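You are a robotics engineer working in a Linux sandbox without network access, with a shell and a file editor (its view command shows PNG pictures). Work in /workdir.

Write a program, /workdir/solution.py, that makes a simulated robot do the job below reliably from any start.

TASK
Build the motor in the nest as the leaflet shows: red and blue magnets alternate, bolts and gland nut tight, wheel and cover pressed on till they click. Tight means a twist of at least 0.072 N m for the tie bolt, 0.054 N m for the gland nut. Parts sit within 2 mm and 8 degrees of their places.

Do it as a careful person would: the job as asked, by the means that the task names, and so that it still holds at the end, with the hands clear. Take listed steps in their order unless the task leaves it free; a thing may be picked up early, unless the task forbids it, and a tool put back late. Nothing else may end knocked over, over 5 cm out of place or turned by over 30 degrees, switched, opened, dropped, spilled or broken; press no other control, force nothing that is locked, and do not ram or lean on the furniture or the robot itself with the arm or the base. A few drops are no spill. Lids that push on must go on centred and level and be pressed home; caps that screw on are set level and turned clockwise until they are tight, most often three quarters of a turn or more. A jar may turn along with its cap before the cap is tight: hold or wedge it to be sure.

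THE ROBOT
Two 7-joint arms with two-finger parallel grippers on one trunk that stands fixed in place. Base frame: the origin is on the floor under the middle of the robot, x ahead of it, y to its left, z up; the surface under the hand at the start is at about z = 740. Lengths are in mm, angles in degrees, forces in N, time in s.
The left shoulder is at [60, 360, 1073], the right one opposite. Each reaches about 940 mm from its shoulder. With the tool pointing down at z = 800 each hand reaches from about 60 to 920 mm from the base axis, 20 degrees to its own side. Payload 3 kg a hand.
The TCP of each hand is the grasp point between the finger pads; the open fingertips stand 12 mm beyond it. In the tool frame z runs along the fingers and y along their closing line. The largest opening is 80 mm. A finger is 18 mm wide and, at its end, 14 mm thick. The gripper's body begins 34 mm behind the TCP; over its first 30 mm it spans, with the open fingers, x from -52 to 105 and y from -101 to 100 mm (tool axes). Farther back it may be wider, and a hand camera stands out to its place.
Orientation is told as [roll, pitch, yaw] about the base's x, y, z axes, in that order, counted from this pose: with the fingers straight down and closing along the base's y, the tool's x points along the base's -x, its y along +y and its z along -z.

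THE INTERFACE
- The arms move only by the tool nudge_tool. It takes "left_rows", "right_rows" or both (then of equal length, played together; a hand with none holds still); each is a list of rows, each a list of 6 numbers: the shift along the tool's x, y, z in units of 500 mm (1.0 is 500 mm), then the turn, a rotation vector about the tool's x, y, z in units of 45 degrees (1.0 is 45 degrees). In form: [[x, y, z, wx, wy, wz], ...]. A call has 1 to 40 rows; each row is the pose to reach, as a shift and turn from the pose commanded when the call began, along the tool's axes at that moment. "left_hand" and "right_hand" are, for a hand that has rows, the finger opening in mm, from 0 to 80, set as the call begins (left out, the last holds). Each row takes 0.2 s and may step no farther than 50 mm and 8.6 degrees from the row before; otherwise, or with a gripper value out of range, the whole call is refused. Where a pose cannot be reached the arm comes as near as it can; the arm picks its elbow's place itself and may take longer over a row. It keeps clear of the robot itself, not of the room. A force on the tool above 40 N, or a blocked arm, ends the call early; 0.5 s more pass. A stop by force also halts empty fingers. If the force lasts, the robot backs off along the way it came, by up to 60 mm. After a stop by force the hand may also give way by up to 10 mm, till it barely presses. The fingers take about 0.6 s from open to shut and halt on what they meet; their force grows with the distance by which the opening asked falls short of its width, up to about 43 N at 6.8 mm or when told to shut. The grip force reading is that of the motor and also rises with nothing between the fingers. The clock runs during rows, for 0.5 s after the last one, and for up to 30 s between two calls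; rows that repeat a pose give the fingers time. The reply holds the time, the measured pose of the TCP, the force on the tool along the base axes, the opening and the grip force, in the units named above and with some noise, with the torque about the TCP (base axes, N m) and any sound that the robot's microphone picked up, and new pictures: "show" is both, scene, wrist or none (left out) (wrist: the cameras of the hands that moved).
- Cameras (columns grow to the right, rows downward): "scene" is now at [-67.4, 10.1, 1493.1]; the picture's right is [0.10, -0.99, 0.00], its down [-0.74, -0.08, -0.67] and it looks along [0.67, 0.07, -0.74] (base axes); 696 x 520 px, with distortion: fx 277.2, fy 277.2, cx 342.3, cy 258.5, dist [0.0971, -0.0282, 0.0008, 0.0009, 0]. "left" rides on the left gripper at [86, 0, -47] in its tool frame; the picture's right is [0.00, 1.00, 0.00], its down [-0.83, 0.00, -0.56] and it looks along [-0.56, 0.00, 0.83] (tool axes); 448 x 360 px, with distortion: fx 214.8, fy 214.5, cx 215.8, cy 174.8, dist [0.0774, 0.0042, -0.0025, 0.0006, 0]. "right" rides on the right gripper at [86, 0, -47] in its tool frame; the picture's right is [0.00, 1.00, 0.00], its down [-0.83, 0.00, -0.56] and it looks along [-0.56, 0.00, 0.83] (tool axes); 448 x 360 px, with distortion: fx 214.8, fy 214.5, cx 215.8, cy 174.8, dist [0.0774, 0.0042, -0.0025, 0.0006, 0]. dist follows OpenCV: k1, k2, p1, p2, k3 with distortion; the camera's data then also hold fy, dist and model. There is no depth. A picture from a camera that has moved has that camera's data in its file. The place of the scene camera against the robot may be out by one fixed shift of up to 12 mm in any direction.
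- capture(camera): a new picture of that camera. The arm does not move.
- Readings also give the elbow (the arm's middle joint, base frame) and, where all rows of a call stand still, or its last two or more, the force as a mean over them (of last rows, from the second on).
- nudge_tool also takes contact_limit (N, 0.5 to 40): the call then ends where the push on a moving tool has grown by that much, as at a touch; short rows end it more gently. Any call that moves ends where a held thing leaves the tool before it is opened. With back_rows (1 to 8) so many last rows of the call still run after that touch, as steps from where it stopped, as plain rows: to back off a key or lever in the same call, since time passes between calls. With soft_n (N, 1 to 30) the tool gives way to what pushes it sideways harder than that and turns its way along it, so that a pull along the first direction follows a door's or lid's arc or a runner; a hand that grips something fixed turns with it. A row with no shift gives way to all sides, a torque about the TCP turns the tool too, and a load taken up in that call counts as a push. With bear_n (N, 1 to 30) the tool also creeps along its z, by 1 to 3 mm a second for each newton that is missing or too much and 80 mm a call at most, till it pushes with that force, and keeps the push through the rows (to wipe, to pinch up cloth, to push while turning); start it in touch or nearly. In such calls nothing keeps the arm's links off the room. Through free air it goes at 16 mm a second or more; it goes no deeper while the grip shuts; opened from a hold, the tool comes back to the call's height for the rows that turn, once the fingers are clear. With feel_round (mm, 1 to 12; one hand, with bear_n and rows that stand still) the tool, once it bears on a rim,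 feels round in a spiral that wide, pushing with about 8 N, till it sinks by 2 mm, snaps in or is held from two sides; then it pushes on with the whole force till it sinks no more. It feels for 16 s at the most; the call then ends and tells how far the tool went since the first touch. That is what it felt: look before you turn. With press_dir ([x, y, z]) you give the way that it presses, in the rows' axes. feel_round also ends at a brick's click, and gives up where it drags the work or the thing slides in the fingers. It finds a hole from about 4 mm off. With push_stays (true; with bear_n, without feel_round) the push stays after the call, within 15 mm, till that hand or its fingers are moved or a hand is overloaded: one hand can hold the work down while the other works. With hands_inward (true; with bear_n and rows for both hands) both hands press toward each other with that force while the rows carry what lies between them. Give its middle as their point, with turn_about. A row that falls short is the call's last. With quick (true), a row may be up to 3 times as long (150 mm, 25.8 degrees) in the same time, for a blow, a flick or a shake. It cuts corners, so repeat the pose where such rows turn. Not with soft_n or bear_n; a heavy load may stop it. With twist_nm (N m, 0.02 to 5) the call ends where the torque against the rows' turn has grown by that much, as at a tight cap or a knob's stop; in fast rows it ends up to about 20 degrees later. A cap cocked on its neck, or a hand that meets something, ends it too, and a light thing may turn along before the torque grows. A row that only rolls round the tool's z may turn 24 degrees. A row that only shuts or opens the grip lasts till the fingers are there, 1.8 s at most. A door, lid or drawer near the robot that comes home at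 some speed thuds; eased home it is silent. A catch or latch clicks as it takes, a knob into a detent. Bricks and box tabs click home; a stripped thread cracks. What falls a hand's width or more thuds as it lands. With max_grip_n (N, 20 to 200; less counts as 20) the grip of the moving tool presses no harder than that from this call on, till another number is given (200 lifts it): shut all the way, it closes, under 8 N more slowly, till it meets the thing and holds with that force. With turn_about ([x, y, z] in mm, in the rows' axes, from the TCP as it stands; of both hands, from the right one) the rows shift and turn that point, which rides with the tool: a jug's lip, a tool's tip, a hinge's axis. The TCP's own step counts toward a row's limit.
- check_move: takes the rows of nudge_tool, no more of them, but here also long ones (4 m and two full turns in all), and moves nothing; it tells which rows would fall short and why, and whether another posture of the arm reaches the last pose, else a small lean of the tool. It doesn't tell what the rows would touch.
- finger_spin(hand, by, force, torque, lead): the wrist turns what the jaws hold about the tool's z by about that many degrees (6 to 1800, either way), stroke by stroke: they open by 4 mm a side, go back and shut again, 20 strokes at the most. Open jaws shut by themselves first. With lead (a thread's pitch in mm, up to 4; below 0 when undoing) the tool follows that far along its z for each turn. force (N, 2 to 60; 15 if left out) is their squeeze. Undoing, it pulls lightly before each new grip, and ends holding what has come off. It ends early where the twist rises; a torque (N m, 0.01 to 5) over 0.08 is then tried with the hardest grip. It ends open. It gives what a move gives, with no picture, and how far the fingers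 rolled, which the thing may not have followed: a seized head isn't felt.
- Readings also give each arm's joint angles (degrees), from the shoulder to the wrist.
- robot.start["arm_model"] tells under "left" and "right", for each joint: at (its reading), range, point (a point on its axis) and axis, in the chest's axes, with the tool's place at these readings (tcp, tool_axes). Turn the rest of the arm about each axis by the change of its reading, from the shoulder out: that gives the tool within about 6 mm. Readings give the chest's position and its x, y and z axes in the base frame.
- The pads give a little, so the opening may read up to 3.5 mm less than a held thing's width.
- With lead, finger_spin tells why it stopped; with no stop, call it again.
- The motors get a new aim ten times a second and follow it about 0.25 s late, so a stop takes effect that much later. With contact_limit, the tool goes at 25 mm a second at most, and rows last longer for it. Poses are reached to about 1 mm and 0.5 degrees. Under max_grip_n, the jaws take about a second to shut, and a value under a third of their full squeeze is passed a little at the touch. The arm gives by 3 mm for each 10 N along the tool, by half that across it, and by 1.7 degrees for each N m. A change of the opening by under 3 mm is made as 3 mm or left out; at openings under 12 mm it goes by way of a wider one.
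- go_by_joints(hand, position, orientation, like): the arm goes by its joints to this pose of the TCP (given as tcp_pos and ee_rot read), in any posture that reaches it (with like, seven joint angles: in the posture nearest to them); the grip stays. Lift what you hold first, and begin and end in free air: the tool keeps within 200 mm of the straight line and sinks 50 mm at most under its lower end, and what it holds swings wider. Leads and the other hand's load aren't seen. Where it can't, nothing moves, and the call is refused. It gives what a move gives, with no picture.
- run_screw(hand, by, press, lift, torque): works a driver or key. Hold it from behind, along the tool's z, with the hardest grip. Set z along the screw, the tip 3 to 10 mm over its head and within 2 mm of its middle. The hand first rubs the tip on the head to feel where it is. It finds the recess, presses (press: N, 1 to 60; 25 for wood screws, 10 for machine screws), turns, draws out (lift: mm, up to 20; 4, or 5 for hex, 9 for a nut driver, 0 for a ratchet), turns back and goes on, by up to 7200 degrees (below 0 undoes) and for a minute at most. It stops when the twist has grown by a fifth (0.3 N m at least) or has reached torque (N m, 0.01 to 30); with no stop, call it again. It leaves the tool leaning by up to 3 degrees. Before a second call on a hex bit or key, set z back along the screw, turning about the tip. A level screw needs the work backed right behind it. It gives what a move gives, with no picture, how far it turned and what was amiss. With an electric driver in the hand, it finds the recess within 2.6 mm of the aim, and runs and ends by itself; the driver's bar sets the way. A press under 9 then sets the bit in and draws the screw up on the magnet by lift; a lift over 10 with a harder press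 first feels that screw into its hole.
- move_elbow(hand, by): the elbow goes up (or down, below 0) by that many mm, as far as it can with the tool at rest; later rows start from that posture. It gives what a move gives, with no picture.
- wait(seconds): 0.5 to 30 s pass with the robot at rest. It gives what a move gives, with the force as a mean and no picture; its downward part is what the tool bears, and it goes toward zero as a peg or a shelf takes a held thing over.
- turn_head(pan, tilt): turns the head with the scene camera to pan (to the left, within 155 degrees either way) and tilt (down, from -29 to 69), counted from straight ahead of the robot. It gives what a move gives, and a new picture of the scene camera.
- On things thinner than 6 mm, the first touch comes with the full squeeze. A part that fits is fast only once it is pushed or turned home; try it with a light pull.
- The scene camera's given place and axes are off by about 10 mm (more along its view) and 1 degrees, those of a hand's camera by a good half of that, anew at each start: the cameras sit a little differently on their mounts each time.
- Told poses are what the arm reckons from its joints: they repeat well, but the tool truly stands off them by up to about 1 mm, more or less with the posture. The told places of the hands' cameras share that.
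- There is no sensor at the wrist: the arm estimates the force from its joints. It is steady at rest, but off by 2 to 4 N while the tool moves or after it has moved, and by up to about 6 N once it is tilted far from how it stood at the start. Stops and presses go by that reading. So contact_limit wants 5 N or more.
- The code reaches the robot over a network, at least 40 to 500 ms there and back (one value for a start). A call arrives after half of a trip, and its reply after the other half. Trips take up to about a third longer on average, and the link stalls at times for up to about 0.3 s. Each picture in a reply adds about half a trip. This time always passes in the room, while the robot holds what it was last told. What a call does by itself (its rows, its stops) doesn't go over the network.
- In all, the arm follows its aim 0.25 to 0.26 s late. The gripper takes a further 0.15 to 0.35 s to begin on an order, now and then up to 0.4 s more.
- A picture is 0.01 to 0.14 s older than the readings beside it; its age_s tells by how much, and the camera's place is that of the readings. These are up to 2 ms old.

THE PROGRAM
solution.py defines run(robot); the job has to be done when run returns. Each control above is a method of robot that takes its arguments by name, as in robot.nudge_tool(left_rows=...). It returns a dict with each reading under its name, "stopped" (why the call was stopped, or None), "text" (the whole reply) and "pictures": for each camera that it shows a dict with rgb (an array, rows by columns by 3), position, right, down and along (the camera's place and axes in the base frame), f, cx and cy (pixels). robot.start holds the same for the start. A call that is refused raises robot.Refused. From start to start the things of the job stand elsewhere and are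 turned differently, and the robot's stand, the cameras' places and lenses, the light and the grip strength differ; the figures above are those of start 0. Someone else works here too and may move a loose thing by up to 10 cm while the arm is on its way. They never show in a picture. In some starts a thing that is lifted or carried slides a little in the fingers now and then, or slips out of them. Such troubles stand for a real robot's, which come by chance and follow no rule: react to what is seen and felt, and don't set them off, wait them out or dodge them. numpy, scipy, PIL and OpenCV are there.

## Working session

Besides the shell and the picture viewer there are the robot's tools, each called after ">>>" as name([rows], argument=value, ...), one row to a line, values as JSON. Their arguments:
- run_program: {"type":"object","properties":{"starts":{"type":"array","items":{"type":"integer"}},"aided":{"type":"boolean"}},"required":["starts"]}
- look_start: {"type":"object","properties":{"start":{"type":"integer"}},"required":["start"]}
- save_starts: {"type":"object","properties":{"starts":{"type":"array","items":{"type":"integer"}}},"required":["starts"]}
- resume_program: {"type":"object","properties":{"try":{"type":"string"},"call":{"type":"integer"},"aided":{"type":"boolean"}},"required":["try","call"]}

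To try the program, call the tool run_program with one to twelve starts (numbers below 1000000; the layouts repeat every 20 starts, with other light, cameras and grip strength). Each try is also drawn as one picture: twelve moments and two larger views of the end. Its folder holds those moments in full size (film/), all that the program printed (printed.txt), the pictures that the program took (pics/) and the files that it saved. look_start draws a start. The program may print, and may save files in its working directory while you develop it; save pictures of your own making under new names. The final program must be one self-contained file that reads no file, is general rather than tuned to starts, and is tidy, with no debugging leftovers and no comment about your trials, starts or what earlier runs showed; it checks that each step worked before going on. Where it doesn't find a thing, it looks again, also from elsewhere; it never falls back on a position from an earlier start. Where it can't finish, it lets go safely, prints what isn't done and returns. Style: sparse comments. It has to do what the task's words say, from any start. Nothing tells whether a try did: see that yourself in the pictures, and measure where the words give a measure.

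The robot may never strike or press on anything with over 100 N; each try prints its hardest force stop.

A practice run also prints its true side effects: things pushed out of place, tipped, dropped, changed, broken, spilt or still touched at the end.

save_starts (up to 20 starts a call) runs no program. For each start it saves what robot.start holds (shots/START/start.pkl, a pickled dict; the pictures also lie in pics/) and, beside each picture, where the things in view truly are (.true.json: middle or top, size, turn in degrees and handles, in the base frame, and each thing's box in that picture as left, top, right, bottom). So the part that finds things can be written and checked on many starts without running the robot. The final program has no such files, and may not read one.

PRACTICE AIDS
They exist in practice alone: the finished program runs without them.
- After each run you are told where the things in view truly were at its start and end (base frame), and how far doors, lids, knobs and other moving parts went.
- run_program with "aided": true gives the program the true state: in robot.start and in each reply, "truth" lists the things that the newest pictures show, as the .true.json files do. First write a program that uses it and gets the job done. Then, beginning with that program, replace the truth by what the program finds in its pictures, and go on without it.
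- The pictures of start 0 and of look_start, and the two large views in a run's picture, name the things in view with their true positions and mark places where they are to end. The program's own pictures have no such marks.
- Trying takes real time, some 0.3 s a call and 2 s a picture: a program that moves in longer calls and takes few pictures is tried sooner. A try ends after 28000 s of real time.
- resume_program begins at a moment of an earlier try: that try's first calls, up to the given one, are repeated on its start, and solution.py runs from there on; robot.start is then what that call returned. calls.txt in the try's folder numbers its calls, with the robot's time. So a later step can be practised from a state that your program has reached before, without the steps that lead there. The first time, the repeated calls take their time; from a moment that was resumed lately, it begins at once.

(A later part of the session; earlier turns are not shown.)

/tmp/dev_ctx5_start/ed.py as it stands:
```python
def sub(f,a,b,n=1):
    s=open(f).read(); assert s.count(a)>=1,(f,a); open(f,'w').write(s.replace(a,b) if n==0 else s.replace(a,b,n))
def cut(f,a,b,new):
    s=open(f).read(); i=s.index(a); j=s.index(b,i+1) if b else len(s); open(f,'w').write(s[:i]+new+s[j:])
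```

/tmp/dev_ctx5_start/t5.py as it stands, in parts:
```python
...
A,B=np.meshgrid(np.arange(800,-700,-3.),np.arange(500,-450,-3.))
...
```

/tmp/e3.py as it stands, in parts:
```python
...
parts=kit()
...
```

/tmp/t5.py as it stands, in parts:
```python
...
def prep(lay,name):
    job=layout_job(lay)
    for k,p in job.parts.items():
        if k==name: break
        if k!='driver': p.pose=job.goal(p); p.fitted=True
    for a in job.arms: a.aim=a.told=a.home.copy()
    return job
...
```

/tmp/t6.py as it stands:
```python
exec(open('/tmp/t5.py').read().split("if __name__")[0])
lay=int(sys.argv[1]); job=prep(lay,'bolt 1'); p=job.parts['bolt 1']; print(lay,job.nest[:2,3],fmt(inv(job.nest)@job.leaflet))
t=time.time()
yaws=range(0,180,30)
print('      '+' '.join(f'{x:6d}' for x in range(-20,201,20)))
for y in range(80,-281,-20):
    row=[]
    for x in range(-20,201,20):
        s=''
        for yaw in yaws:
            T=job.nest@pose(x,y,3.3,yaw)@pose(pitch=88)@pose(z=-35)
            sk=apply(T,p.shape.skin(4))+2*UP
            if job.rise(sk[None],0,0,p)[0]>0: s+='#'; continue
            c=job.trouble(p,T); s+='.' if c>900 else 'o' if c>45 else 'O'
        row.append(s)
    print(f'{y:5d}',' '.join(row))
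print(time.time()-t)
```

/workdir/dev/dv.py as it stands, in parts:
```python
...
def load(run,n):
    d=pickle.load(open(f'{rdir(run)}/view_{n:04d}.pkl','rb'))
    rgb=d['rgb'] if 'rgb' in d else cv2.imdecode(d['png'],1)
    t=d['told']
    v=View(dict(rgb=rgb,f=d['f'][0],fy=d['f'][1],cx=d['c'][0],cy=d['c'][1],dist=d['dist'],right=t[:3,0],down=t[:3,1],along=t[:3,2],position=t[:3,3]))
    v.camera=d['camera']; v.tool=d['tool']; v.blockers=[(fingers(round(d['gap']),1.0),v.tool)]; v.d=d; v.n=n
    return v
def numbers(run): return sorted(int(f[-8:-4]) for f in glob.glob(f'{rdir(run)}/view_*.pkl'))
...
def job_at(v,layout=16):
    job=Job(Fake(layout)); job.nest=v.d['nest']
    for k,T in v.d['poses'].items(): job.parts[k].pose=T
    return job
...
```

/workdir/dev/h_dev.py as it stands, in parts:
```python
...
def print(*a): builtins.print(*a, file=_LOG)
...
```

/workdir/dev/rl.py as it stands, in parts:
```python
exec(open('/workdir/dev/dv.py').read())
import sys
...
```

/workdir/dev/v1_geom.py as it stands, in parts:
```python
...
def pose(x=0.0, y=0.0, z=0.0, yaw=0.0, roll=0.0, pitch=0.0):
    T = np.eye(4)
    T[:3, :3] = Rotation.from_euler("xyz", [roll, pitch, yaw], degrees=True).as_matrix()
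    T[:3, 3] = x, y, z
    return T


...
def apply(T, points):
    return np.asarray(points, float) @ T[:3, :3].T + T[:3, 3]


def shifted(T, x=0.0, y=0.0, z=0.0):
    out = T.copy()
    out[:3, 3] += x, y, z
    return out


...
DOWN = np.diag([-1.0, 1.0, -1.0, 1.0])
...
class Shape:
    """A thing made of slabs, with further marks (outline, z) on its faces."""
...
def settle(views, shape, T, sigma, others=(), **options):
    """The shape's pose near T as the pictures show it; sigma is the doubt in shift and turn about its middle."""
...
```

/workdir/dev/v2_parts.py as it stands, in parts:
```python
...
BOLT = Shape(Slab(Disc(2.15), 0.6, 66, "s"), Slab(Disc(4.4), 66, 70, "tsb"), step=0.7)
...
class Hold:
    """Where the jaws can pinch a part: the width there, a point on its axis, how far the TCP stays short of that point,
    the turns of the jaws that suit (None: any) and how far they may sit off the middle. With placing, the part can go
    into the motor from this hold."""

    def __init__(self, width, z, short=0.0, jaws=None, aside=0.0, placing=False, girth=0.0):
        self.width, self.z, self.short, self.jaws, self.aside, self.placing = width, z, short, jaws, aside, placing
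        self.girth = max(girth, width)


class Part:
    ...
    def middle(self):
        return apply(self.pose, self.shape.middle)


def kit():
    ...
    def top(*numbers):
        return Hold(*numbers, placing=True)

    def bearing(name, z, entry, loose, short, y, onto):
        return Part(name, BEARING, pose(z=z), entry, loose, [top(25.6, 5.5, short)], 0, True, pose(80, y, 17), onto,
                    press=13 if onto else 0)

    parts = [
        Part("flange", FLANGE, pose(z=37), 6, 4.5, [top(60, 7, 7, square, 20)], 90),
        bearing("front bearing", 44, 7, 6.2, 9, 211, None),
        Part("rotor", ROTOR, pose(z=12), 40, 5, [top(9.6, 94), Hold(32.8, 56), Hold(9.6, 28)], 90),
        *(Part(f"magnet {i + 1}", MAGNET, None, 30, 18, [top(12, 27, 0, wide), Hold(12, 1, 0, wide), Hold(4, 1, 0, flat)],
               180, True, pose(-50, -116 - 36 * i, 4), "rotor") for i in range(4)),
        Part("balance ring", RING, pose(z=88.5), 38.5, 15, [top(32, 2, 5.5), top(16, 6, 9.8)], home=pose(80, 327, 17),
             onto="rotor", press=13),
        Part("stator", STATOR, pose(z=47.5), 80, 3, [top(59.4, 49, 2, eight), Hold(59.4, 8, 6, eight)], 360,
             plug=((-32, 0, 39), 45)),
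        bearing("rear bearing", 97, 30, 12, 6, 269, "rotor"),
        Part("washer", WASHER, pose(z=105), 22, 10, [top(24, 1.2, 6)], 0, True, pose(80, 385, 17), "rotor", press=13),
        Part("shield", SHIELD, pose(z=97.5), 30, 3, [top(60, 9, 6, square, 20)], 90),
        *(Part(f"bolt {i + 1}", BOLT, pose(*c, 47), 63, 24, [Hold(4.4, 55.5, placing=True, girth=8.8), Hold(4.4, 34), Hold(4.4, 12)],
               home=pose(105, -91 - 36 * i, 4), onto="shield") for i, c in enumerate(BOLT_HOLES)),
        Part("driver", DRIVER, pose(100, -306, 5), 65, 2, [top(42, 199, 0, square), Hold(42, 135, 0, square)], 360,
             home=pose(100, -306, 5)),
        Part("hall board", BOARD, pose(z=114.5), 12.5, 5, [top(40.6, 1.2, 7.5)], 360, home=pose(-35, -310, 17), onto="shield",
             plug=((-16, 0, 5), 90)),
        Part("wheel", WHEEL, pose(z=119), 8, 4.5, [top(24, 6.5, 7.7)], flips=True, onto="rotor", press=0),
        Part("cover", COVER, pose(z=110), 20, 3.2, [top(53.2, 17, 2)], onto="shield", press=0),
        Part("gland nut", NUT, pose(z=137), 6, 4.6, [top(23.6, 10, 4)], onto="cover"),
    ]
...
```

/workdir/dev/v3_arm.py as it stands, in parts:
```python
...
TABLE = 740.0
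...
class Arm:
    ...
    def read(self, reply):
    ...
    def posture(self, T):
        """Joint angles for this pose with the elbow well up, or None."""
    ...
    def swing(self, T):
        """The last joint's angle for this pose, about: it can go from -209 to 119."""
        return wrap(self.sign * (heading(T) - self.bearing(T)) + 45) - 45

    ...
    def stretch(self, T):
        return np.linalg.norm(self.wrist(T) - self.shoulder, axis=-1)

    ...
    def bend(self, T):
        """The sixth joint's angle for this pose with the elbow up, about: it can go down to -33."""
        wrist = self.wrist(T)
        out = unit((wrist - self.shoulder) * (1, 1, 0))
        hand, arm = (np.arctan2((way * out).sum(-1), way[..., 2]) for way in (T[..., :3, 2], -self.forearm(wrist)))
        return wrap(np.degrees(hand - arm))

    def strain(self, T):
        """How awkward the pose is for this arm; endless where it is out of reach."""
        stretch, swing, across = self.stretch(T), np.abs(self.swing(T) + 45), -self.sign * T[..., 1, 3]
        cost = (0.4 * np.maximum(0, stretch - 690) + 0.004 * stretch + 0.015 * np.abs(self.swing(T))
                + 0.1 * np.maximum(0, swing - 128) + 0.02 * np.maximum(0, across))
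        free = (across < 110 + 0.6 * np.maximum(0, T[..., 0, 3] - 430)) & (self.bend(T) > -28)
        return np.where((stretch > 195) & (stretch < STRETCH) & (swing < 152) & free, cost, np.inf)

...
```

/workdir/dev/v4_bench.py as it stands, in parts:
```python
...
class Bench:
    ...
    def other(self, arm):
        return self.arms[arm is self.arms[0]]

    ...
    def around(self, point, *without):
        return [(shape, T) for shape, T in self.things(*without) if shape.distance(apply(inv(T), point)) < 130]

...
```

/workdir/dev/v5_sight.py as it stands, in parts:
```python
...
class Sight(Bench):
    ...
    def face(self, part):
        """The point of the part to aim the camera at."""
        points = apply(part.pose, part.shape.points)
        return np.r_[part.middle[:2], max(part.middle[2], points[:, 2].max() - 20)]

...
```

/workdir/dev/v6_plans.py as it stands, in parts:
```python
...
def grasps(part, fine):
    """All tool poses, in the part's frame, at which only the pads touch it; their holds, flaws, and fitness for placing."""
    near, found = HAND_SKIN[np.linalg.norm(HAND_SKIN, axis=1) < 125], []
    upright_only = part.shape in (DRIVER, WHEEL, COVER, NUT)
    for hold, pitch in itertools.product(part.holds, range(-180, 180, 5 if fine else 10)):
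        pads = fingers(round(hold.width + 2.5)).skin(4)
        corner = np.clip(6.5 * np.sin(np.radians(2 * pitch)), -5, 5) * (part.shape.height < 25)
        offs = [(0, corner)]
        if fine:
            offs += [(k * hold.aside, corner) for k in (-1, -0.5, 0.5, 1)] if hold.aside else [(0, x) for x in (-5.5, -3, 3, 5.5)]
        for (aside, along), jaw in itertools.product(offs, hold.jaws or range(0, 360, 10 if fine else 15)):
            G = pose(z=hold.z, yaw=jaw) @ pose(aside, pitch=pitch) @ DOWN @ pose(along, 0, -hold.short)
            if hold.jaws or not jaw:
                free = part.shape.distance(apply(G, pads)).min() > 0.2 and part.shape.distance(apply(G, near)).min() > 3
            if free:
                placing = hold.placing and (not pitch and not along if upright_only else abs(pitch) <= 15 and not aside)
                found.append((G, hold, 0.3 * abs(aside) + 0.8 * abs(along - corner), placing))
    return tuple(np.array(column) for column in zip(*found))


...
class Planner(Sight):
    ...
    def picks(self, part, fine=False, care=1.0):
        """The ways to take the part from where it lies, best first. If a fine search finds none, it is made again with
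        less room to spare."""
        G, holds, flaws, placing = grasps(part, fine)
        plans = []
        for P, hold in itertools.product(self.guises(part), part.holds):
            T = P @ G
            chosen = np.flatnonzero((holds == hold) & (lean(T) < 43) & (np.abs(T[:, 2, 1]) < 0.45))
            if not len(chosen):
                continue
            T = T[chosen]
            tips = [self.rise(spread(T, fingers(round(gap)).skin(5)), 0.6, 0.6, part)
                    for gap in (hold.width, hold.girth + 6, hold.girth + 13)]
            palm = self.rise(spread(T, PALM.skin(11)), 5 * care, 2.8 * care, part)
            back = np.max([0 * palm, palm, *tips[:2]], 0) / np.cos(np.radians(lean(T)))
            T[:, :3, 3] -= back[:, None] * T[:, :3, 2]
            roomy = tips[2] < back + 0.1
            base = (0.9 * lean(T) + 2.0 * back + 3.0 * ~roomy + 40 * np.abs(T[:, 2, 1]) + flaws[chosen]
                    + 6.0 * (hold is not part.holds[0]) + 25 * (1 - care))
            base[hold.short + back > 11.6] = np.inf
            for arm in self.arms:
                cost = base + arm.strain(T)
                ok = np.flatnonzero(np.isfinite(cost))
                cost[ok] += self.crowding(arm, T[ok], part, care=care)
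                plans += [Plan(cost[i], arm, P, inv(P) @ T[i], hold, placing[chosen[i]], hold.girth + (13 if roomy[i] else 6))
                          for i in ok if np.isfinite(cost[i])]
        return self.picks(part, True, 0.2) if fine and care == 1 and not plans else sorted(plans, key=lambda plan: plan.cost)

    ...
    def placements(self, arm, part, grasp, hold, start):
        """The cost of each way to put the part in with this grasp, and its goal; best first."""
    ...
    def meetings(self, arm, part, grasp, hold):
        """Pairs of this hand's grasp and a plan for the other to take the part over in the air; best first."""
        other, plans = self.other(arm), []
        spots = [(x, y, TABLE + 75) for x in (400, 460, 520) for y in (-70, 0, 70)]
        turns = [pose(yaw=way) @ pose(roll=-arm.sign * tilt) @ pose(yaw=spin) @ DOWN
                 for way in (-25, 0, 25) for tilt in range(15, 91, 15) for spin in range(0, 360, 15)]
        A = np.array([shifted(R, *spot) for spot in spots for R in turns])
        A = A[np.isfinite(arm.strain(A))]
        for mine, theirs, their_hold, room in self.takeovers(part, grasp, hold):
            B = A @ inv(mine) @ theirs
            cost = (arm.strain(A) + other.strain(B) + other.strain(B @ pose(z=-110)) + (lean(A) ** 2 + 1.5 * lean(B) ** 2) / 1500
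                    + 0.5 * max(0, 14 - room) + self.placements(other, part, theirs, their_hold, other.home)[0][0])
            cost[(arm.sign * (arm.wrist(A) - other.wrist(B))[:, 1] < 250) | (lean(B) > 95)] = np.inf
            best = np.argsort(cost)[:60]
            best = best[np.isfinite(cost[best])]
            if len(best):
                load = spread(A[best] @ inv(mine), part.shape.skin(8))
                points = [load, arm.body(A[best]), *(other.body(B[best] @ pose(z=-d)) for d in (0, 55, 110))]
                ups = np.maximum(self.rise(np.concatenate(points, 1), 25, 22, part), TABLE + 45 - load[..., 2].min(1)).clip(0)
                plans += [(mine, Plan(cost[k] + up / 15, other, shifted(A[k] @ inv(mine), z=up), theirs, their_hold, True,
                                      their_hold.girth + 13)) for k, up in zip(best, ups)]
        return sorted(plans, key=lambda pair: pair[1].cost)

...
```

```bash
cd /workdir/dev; python3 - <<'E'
import glob,re,collections
S=collections.defaultdict(list)
for f in sorted(glob.glob('../runs/03[3-6]_*/log.txt')):
    step=''
    for l in open(f):
        if l.startswith('=='): step=' '.join(l.split()[2:-1])
        m=re.search(r'inspect v(\d+) (\w+) ([\d.]+) \[.*rival ([\d.]+) \(([-\d.]+),([-\d.]+),([-\d.]+) y\S+ t([\d.]+)\) (.*?)\|',l)
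        if m:
            k=re.sub(r' \d','',step); S[k].append((float(m[3]),float(m[4])))
            if m[2]=='False' or float(m[3])<0.48 or float(m[4])>float(m[3])+0.05: print(f[8:20],step,m[1],m[2],m[3],'rival',m[4],m.group(5,6,7,8),m[9])
for k,v in S.items(): print(k,len(v),sorted(x[0] for x in v)[:8],sorted(x[0] for x in v)[len(v)//2])
E
```

```text
033_start301 balance ring 179 True 0.62 rival 0.69 ('0.6', '-0.2', '89.4', '4.8') TRUE[0, -2, 93] z89..97 y-117 t0 
033_start312 wheel 427 False 0.12 rival 0.13 ('3.8', '2.8', '134.9', '11.1')  
033_start315 bolt 3 281 True 0.59 rival 0.69 ('-23.1', '-24.9', '47.3', '0.6') TRUE[-23, -23, 82] z47..117 y-74 t0 
034_start312 wheel 427 False 0.13 rival 0.14 ('4.1', '1.5', '134.9', '10.3')  
036_start323 flange 109 False 0.24 rival 0.42 ('0.1', '-0.4', '41.2', '0.3') TRUE[0, 0, 47] z40..54 y-90 t180 
036_start328 washer 228 True 0.7 rival 0.81 ('1.1', '-0.6', '103.4', '6.9') TRUE[1, 0, 106] z105..107 y-137 t0 
036_start329 washer 518 False 0.3 rival 0.36 ('2.3', '0.6', '120.2', '12.0') TRUE[0, 0, 98] z97..99 y-83 t180 
036_start329 bolt 3 673 True 0.39 rival 0.45 ('-29.1', '-28.5', '49.7', '7.8') TRUE[-30, -29, 79] z44..114 y-54 t1 
036_start329 bolt 4 685 True 0.51 rival 0.57 ('27.2', '-20.9', '49.5', '3.4') TRUE[24, -23, 82] z47..117 y-90 t0 
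036_start329 hall board 780 False 0.16 rival 0.17 ('-1.7', '-1.8', '115.4', '7.3') TRUE[2, 1, 44] z40..48 y-89 t0 
036_start329 wheel 904 False 0.11 rival 0.14 ('3.4', '-2.4', '133.6', '10.2') TRUE[1, 1, 47] z41..52 y-137 t1 
036_start331 rotor 157 False 0.66 rival 0.66 ('-0.8', '0.1', '12.3', '0.5') TRUE[0, -1, 69] z12..127 y-165 t0 
036_start331 washer 381 False 0.77 rival 0.85 ('0.8', '0.1', '105.0', '7.4') TRUE[2, -1, 106] z105..107 y132 t180 
036_start334 washer 354 False 0.64 rival 0.73 ('0.6', '-0.1', '105.0', '8.9') TRUE[1, -1, 106] z105..107 y-33 t0 
036_start338 flange 96 True 0.68 rival 0.75 ('0.2', '-0.0', '38.4', '0.1') TRUE[0, 0, 44] z37..51 y-90 t0 
flange 23 [0.24, 0.6, 0.61, 0.61, 0.62, 0.66, 0.67, 0.68] 0.71
front bearing 21 [0.67, 0.7, 0.72, 0.74, 0.74, 0.75, 0.76, 0.78] 0.79
rotor 24 [0.56, 0.58, 0.6, 0.61, 0.66, 0.66, 0.66, 0.66] 0.71
balance ring 17 [0.57, 0.58, 0.61, 0.62, 0.63, 0.65, 0.68, 0.68] 0.71
stator 18 [0.6, 0.69, 0.69, 0.69, 0.69, 0.72, 0.73, 0.73] 0.74
rear bearing 18 [0.5, 0.72, 0.72, 0.72, 0.73, 0.76, 0.76, 0.77] 0.78
washer 19 [0.3, 0.64, 0.68, 0.69, 0.69, 0.7, 0.7, 0.74] 0.77
shield 18 [0.55, 0.58, 0.59, 0.63, 0.67, 0.68, 0.7, 0.71] 0.72
bolt 70 [0.39, 0.51, 0.53, 0.54, 0.56, 0.57, 0.57, 0.57] 0.69
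hall board 17 [0.16, 0.55, 0.56, 0.59, 0.62, 0.62, 0.62, 0.62] 0.63
wheel 19 [0.11, 0.12, 0.13, 0.6, 0.61, 0.68, 0.69, 0.69] 0.69
cover 16 [0.57, 0.59, 0.63, 0.63, 0.65, 0.68, 0.69, 0.69] 0.69
gland nut 16 [0.84, 0.84, 0.85, 0.85, 0.85, 0.86, 0.86, 0.86] 0.87
```

```bash
cd /workdir/dev; cat > /tmp/t7.py <<'E'
exec(open('/workdir/dev/dv.py').read())
import re
HEAD=Shape(BOLT.slabs[1],step=0.7); out=[]
for f in sorted(glob.glob('../runs/03[3-6]_*/log.txt')):
    run=f.split('/')[2]; step=''; N=numbers(run)
    for l in open(f):
        if l.startswith('=='): step=' '.join(l.split()[2:-1])
        m=re.search(r'inspect v(\d+) (\w+) ([\d.]+)',l)
        if m and step.startswith('bolt'):
            i=N.index(int(m[1])); views=[load(run,n) for n in N[i-1:i+1]]; job=job_at(views[-1]); p=job.parts[step]
            oth=job.around(job.face(p),p)
            a=settle(views,HEAD,p.pose,(.7,.7,.7,1,1,3),oth+[(Shape(BOLT.slabs[0]),p.pose)][:0])
            # same test at an empty neighbouring place
            e=settle(views,HEAD,shifted(p.pose,*-apply(pose(yaw=90),(p.pose[0,3]-job.nest[0,3],p.pose[1,3]-job.nest[1,3],0))*.4),(.7,.7,.7,1,1,3),oth)
            out.append((round(a.score,2),float(m[3]),a.count,round(e.score,2),run,step))
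for o in sorted(out)[:10]: print(o)
print(sorted(o[3] for o in out)[-8:], np.median([o[0] for o in out]))
E
OMP_NUM_THREADS=1 python3 /tmp/t7.py
```

```text
(0.18, 0.39, 126, 0.18, '036_start329', 'bolt 3')
(0.29, 0.57, 126, 0.19, '036_start334', 'bolt 3')
(0.36, 0.51, 126, 0.12, '036_start329', 'bolt 4')
(0.41, 0.58, 128, 0.1, '033_start319', 'bolt 4')
(0.44, 0.57, 126, 0.13, '033_start314', 'bolt 2')
(0.46, 0.57, 126, 0.14, '033_start319', 'bolt 2')
(0.46, 0.59, 126, 0.13, '033_start315', 'bolt 3')
(0.47, 0.63, 127, 0.16, '033_start310', 'bolt 2')
(0.47, 0.66, 126, 0.14, '033_start319', 'bolt 3')
(0.48, 0.59, 126, 0.11, '033_start314', 'bolt 4')
[0.19, 0.19, 0.2, 0.21, 0.22, 0.23, 0.25, 0.26] 0.595
```

```bash
cd /workdir/dev; cp -r . /tmp/dev_ctx11_start 2>/dev/null; python3 - <<'E'
from ed import *
# A meetings
sub('v6_plans.py','''        spots = [(x, y, TABLE + 75) for x in (400, 460, 520) for y in (-70, 0, 70)]''','''        spots = [(x, y, TABLE + z) for x in (400, 460, 520) for y in (-70, 0, 70) for z in (75, 150, 230, 320)]''')
sub('v6_plans.py','''                    + 0.5 * max(0, 14 - room) + self.placements(other, part, theirs, their_hold, other.home)[0][0])''','''                    + 0.5 * max(0, 14 - room) + (A[:, 2, 3] - TABLE) / 15
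                    + self.placements(other, part, theirs, their_hold, other.home)[0][0])''')
# B lengthwise
sub('v2_parts.py','''    the turns of the jaws that suit (None: any) and how far they may sit off the middle. With placing, the part can go
    into the motor from this hold."""

    def __init__(self, width, z, short=0.0, jaws=None, aside=0.0, placing=False, girth=0.0):
        self.width, self.z, self.short, self.jaws, self.aside, self.placing = width, z, short, jaws, aside, placing
        self.girth = max(girth, width)''','''    the turns of the jaws that suit (None: any) and how far they may sit off the middle. With placing, the part can go
    into the motor from this hold; with ends, the jaws close along its axis."""

    def __init__(self, width, z, short=0.0, jaws=None, aside=0.0, placing=False, girth=0.0, ends=False):
        self.width, self.short, self.jaws, self.aside, self.placing = width, short, jaws, aside, placing
        self.girth, self.ends, self.frame = max(girth, width), ends, pose(z=z, roll=90 * ends)''')
sub('v2_parts.py','''    def bearing(name''','''    def ends(length):
        return Hold(length, length / 2, 8, flat, ends=True)

    def bearing(name''')
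sub('v2_parts.py','''[top(12, 27, 0, wide), Hold(12, 1, 0, wide), Hold(4, 1, 0, flat)],
               180, True''','''
               [top(12, 27, 0, wide), Hold(12, 1, 0, wide), Hold(4, 1, 0, flat), ends(29.6)],
               180, True''')
sub('v2_parts.py','''MAGNET, None, 30, 18, \n''','''MAGNET, None, 30, 18,\n''')
sub('v2_parts.py','''63, 24, [Hold(4.4, 55.5, placing=True, girth=8.8), Hold(4.4, 34), Hold(4.4, 12)],
''','''63, 24,
               [Hold(4.4, 55.5, placing=True, girth=8.8), Hold(4.4, 34), Hold(4.4, 12), ends(69.6)],
''')
sub('v6_plans.py','''G = pose(z=hold.z, yaw=jaw) @ pose(aside''','''G = hold.frame @ pose(yaw=jaw) @ pose(aside''')
sub('v6_plans.py','''np.sin(np.radians(2 * pitch)), -5, 5) * (part.shape.height < 25)''','''np.sin(np.radians(2 * pitch)), -5, 5) * (part.shape.height < 25 or hold.ends)''')
sub('v6_plans.py','''+ 6.0 * (hold is not part.holds[0]) + 25''','''+ 6.0 * (hold is not part.holds[0]) + 12.0 * hold.ends + 25''')
E
grep -n "hold\.z\b" *.py; OMP_NUM_THREADS=1 python3 /tmp/t5.py 9 2 > /tmp/r0.txt & OMP_NUM_THREADS=1 python3 /tmp/t6.py 14 > /tmp/r1.txt; wait; cat /tmp/r0.txt /tmp/r1.txt
```

```text
9 [620. 100.] flange ['l 10 NO 0 [] take=2', 'r 0 NO 0 [] take=2']
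9 [620. 100.] balance ring ['l 10 NO 0 [] take=20', 'r 0 NO 0 [] take=20']
9 [620. 100.] stator ['l 0 NO 0 [] take=6', 'r 0 NO 0 [] take=6']
9 [620. 100.] shield ['l 0 NO 0 [] take=2', 'r 0 NO 0 [] take=2']
9 [620. 100.] hall board ['l 0 NO 0 [] take=12', 'r 0 NO 0 [] take=14']
9 [620. 100.] cover ['l 0 NO 0 [] take=16', 'r 0 NO 0 [] take=14']
9 [620. 100.] gland nut ['l 0 NO 0 [] take=8', 'r 0 NO 0 [] take=10']
2 [720. -50.] flange ['l 0 NO 0 [] take=2', 'r 0 NO 0 [] take=2']
2 [720. -50.] balance ring ['l 0 NO 0 [] take=22', 'r 0 NO 0 [] take=22']
2 [720. -50.] stator ['l 0 NO 0 [] take=6', 'r 0 NO 0 [] take=6']
2 [720. -50.] shield ['l 0 NO 0 [] take=2', 'r 0 NO 0 [] take=2']
2 [720. -50.] hall board ['l 0 NO 0 [] take=12', 'r 0 NO 0 [] take=12']
2 [720. -50.] cover ['l 0 NO 0 [] take=16', 'r 0 NO 0 [] take=16']
2 [720. -50.] gland nut ['l 0 NO 0 [] take=8', 'r 0 NO 0 [] take=8']
14 [620.   0.] (236.0,-28.0,0.0 y10.0 t0.0)
         -20      0     20     40     60     80    100    120    140    160    180    200
   80 .####. ..###. ..#### .####. O###.. O.#### O.O### OOOO## OOOO.O OO.OOO ##.... ###.##
   60 ###### ###### ###### ###### ###### ##.O.O OOOO.O OOOO.O OOOOOO OOOOOO Oo.... ###..#
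   40 ###### ###### ###### ###### ###### ##O..# OOO..o OOOO.O OOOoOO OOOo.O Oo.... ###..#
   20 ###### ###### ###### ###### ###### ##O.## OOO.OO .OO..O OOOOoO OO...O o....O ###..#
    0 ###### ###### ###### ###### ###### ##..## OOO.OO OOO.oO OOO#oO oO#..O o..... ##...#
  -20 ###### ###### ###### ###### ###### ##..## .O..o. .O..## .O.##O O##... o#.... ##....
  -40 ###### ###### ###### ###### ###### ##..## #o.#o. ##.#O# ###### ###O## #..... #.....
  -60 ###### ###### ###### ###### ###### #...## .O#### .###.. .###.. ....## .....# ......
  -80 .##### .##### .##### ..#### #..### ##..## ###### ###### ##.#.. oo..#. O..... ......
 -100 ###OoO #.O.oO .....o .....O ##...o ###.## ###### ###### ##...# o..... O....o ......
 -120 ###.O# #OO.OO ..O.OO ..O..O ##.... ###.## ###### ###### ##..## ...... o..... .....O
 -140 ###O## #OOOOO OOOOOO OOO..O ##...O ###.## ###### ###### ##..## o....O o....O .....O
 -160 ###O## #O.O.O OOOOOO O.O..O ##...O ###.## ###### ###### ##..## ...... .....O ......
 -180 ###O## #..OOO O.OO.O O....O ##...O ###.## ###### ###### ##..## ...... ...... ......
 -200 ###O## #..O.O O.OO.O O....O ##.... ###.## ###### ###### ##..## ...... ...... ......
 -220 ##OO## #.OOOO O.OO.O O....O ##.... ###... .##### ...### ....## ...... ...... ......
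 -240 #O..## #O.OOO O....O .....# ....## ..#### .##### .####. .##.#. .#.... ...... ......
 -260 OO#### OO.OOO O....O #....# ##..## ###### ###### ###### ###..# ##.... ...... ......
 -280 O###O. O##OOO O....O ##...# ###.## ###### ###### ###### ###.## ##...# ...... ......
48.43149137496948
```

```bash
cd /workdir/dev; cat > /tmp/t8.py <<'E'
exec(open('/tmp/t5.py').read().split("if __name__")[0])
job=prep(9,'balance ring'); arm=job.arms[0]; print(arm.limits)
for z in (75,150,230,320):
  for way in (-25,0,25):
    for spin in (0,90,180,270):
        A=shifted(pose(yaw=way)@pose(roll=-90)@pose(yaw=spin)@DOWN,460,0,TABLE+z); j=arm.posture(A)
        print(z,way,spin,'strain',arm.strain(A).round(1),'bend',arm.bend(A).round(),'swing',arm.swing(A).round(),'stretch',arm.stretch(A).round(), None if j is None else j.round())
E
OMP_NUM_THREADS=1 python3 /tmp/t8.py
```

```text
[[-164.  -99. -164.    6. -164.  -33. -209.]
 [ 164.   99.  164.  174.  164.  179.  119.]]
75 -25 0 strain 2.2 bend 100.0 swing 17.0 stretch 490.0 [ 13.  46.   6. 115.  81.  88. -71.]
75 -25 90 strain 6.0 bend 100.0 swing 107.0 stretch 490.0 [ 13.  46.   6. 115.  81.  88.  19.]
75 -25 180 strain 4.4 bend 100.0 swing -163.0 stretch 490.0 None
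75 -25 270 strain 3.1 bend 100.0 swing -73.0 stretch 490.0 [  13.   46.    6.  115.   81.   88. -161.]
75 0 0 strain inf bend -90.0 swing 42.0 stretch 417.0 [ 17.  40.   5. 130. 110.  84. -81.]
75 0 90 strain inf bend -90.0 swing 132.0 stretch 417.0 [ 16.  40.   6. 130. 109.  83.   9.]
75 0 180 strain inf bend -90.0 swing -138.0 stretch 417.0 None
75 0 270 strain inf bend -90.0 swing -48.0 stretch 417.0 [  17.   40.    5.  130.  110.   84. -171.]
75 25 0 strain inf bend -92.0 swing 67.0 stretch 378.0 [ 22.  36.   6. 141. 142.  85. -91.]
75 25 90 strain inf bend -92.0 swing -203.0 stretch 378.0 None
75 25 180 strain inf bend -92.0 swing -113.0 stretch 378.0 None
75 25 270 strain inf bend -92.0 swing -23.0 stretch 378.0 [  22.   36.    6.  141.  142.   85. -181.]
150 -25 0 strain 2.1 bend 104.0 swing 17.0 stretch 461.0 [ 16.  35.   3. 121.  83.  91. -66.]
150 -25 90 strain 5.8 bend 104.0 swing 107.0 stretch 461.0 [ 16.  35.   4. 121.  83.  91.  24.]
150 -25 180 strain 4.3 bend 104.0 swing -163.0 stretch 461.0 None
150 -25 270 strain 2.9 bend 104.0 swing -73.0 stretch 461.0 [  16.   35.    3.  121.   83.   91. -156.]
150 0 0 strain inf bend -84.0 swing 42.0 stretch 384.0 [ 22.  27.   0. 136. 111.  84. -74.]
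150 0 90 strain inf bend -84.0 swing 132.0 stretch 384.0 [ 20.  27.   2. 136. 111.  83.  15.]
150 0 180 strain inf bend -84.0 swing -138.0 stretch 384.0 None
150 0 270 strain inf bend -84.0 swing -48.0 stretch 384.0 [  22.   27.    0.  136.  111.   84. -164.]
150 25 0 strain inf bend -85.0 swing 67.0 stretch 346.0 [ 29.  22.   1. 147. 144.  80. -84.]
150 25 90 strain inf bend -85.0 swing -203.0 stretch 346.0 None
150 25 180 strain inf bend -85.0 swing -113.0 stretch 346.0 None
150 25 270 strain inf bend -85.0 swing -23.0 stretch 346.0 [  29.   22.    1.  147.  144.   80. -174.]
230 -25 0 strain 2.0 bend 111.0 swing 17.0 stretch 440.0 [ 19.  23.   0. 125.  85.  93. -59.]
230 -25 90 strain 5.8 bend 111.0 swing 107.0 stretch 440.0 [ 19.  23.   0. 125.  85.  93.  31.]
230 -25 180 strain 4.2 bend 111.0 swing -163.0 stretch 440.0 None
230 -25 270 strain 2.9 bend 111.0 swing -73.0 stretch 440.0 [  19.   23.    0.  125.   85.   93. -149.]
230 0 0 strain inf bend -76.0 swing 42.0 stretch 359.0 [ 25.  14.  -2. 141. 111.  81. -66.]
230 0 90 strain inf bend -76.0 swing 132.0 stretch 359.0 [ 25.  14.  -2. 141. 111.  81.  24.]
230 0 180 strain inf bend -76.0 swing -138.0 stretch 359.0 None
230 0 270 strain inf bend -76.0 swing -48.0 stretch 359.0 [  25.   14.   -2.  141.  111.   81. -156.]
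230 25 0 strain inf bend -77.0 swing 67.0 stretch 323.0 [ 34.   7.  -3. 150. 144.  71. -77.]
230 25 90 strain inf bend -77.0 swing -203.0 stretch 323.0 None
230 25 180 strain inf bend -77.0 swing -113.0 stretch 323.0 None
230 25 270 strain inf bend -77.0 swing -23.0 stretch 323.0 [  34.    7.   -3.  150.  144.   71. -167.]
320 -25 0 strain 2.0 bend 120.0 swing 17.0 stretch 430.0 [ 22.  12.  -3. 127.  86.  95. -50.]
320 -25 90 strain 5.7 bend 120.0 swing 107.0 stretch 430.0 [ 21.  12.  -3. 127.  86.  95.  40.]
320 -25 180 strain 4.2 bend 120.0 swing -163.0 stretch 430.0 None
320 -25 270 strain 2.8 bend 120.0 swing -73.0 stretch 430.0 [  22.   12.   -3.  127.   86.   95. -140.]
320 0 0 strain inf bend -66.0 swing 42.0 stretch 348.0 [ 28.   0.  -5. 143. 109.  76. -55.]
320 0 90 strain inf bend -66.0 swing 132.0 stretch 348.0 [ 28.   0.  -5. 143. 109.  76.  35.]
320 0 180 strain inf bend -66.0 swing -138.0 stretch 348.0 None
320 0 270 strain inf bend -66.0 swing -48.0 stretch 348.0 [  28.    0.   -5.  143.  109.   76. -145.]
320 25 0 strain inf bend -67.0 swing 67.0 stretch 313.0 [ 38.  -8.  -4. 150. 142.  59. -69.]
320 25 90 strain inf bend -67.0 swing -203.0 stretch 313.0 None
320 25 180 strain inf bend -67.0 swing -113.0 stretch 313.0 None
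320 25 270 strain inf bend -67.0 swing -23.0 stretch 313.0 [  38.   -8.   -4.  150.  142.   59. -159.]
```

```bash
cd /workdir/dev; ls; wc -l v*.py
```

```text
base.py
dv.py
e1.py
ed.py
fix16.pkl
h_dev.py
h_log.py
lay.py
layouts.pkl
leaflets.pkl
lg.py
meas.py
mk.py
nests.pkl
old
qcal.py
rl.py
sheet.py
survey.pkl
survey2.pkl
t1.py
t2.py
t3.py
t4.py
t5.py
t6.py
t7.py
t8.py
t9.py
v1_geom.py
v2_parts.py
v3_arm.py
v4_bench.py
v5_sight.py
v6_plans.py
v7_hands.py
v8_job.py
x.py
x1.py
x2.py
x3.py
x4.py
x5.py
x6.py
   458 v1_geom.py
   124 v2_parts.py
   277 v3_arm.py
   152 v4_bench.py
   351 v5_sight.py
   198 v6_plans.py
   163 v7_hands.py
   291 v8_job.py
  2014 total
```

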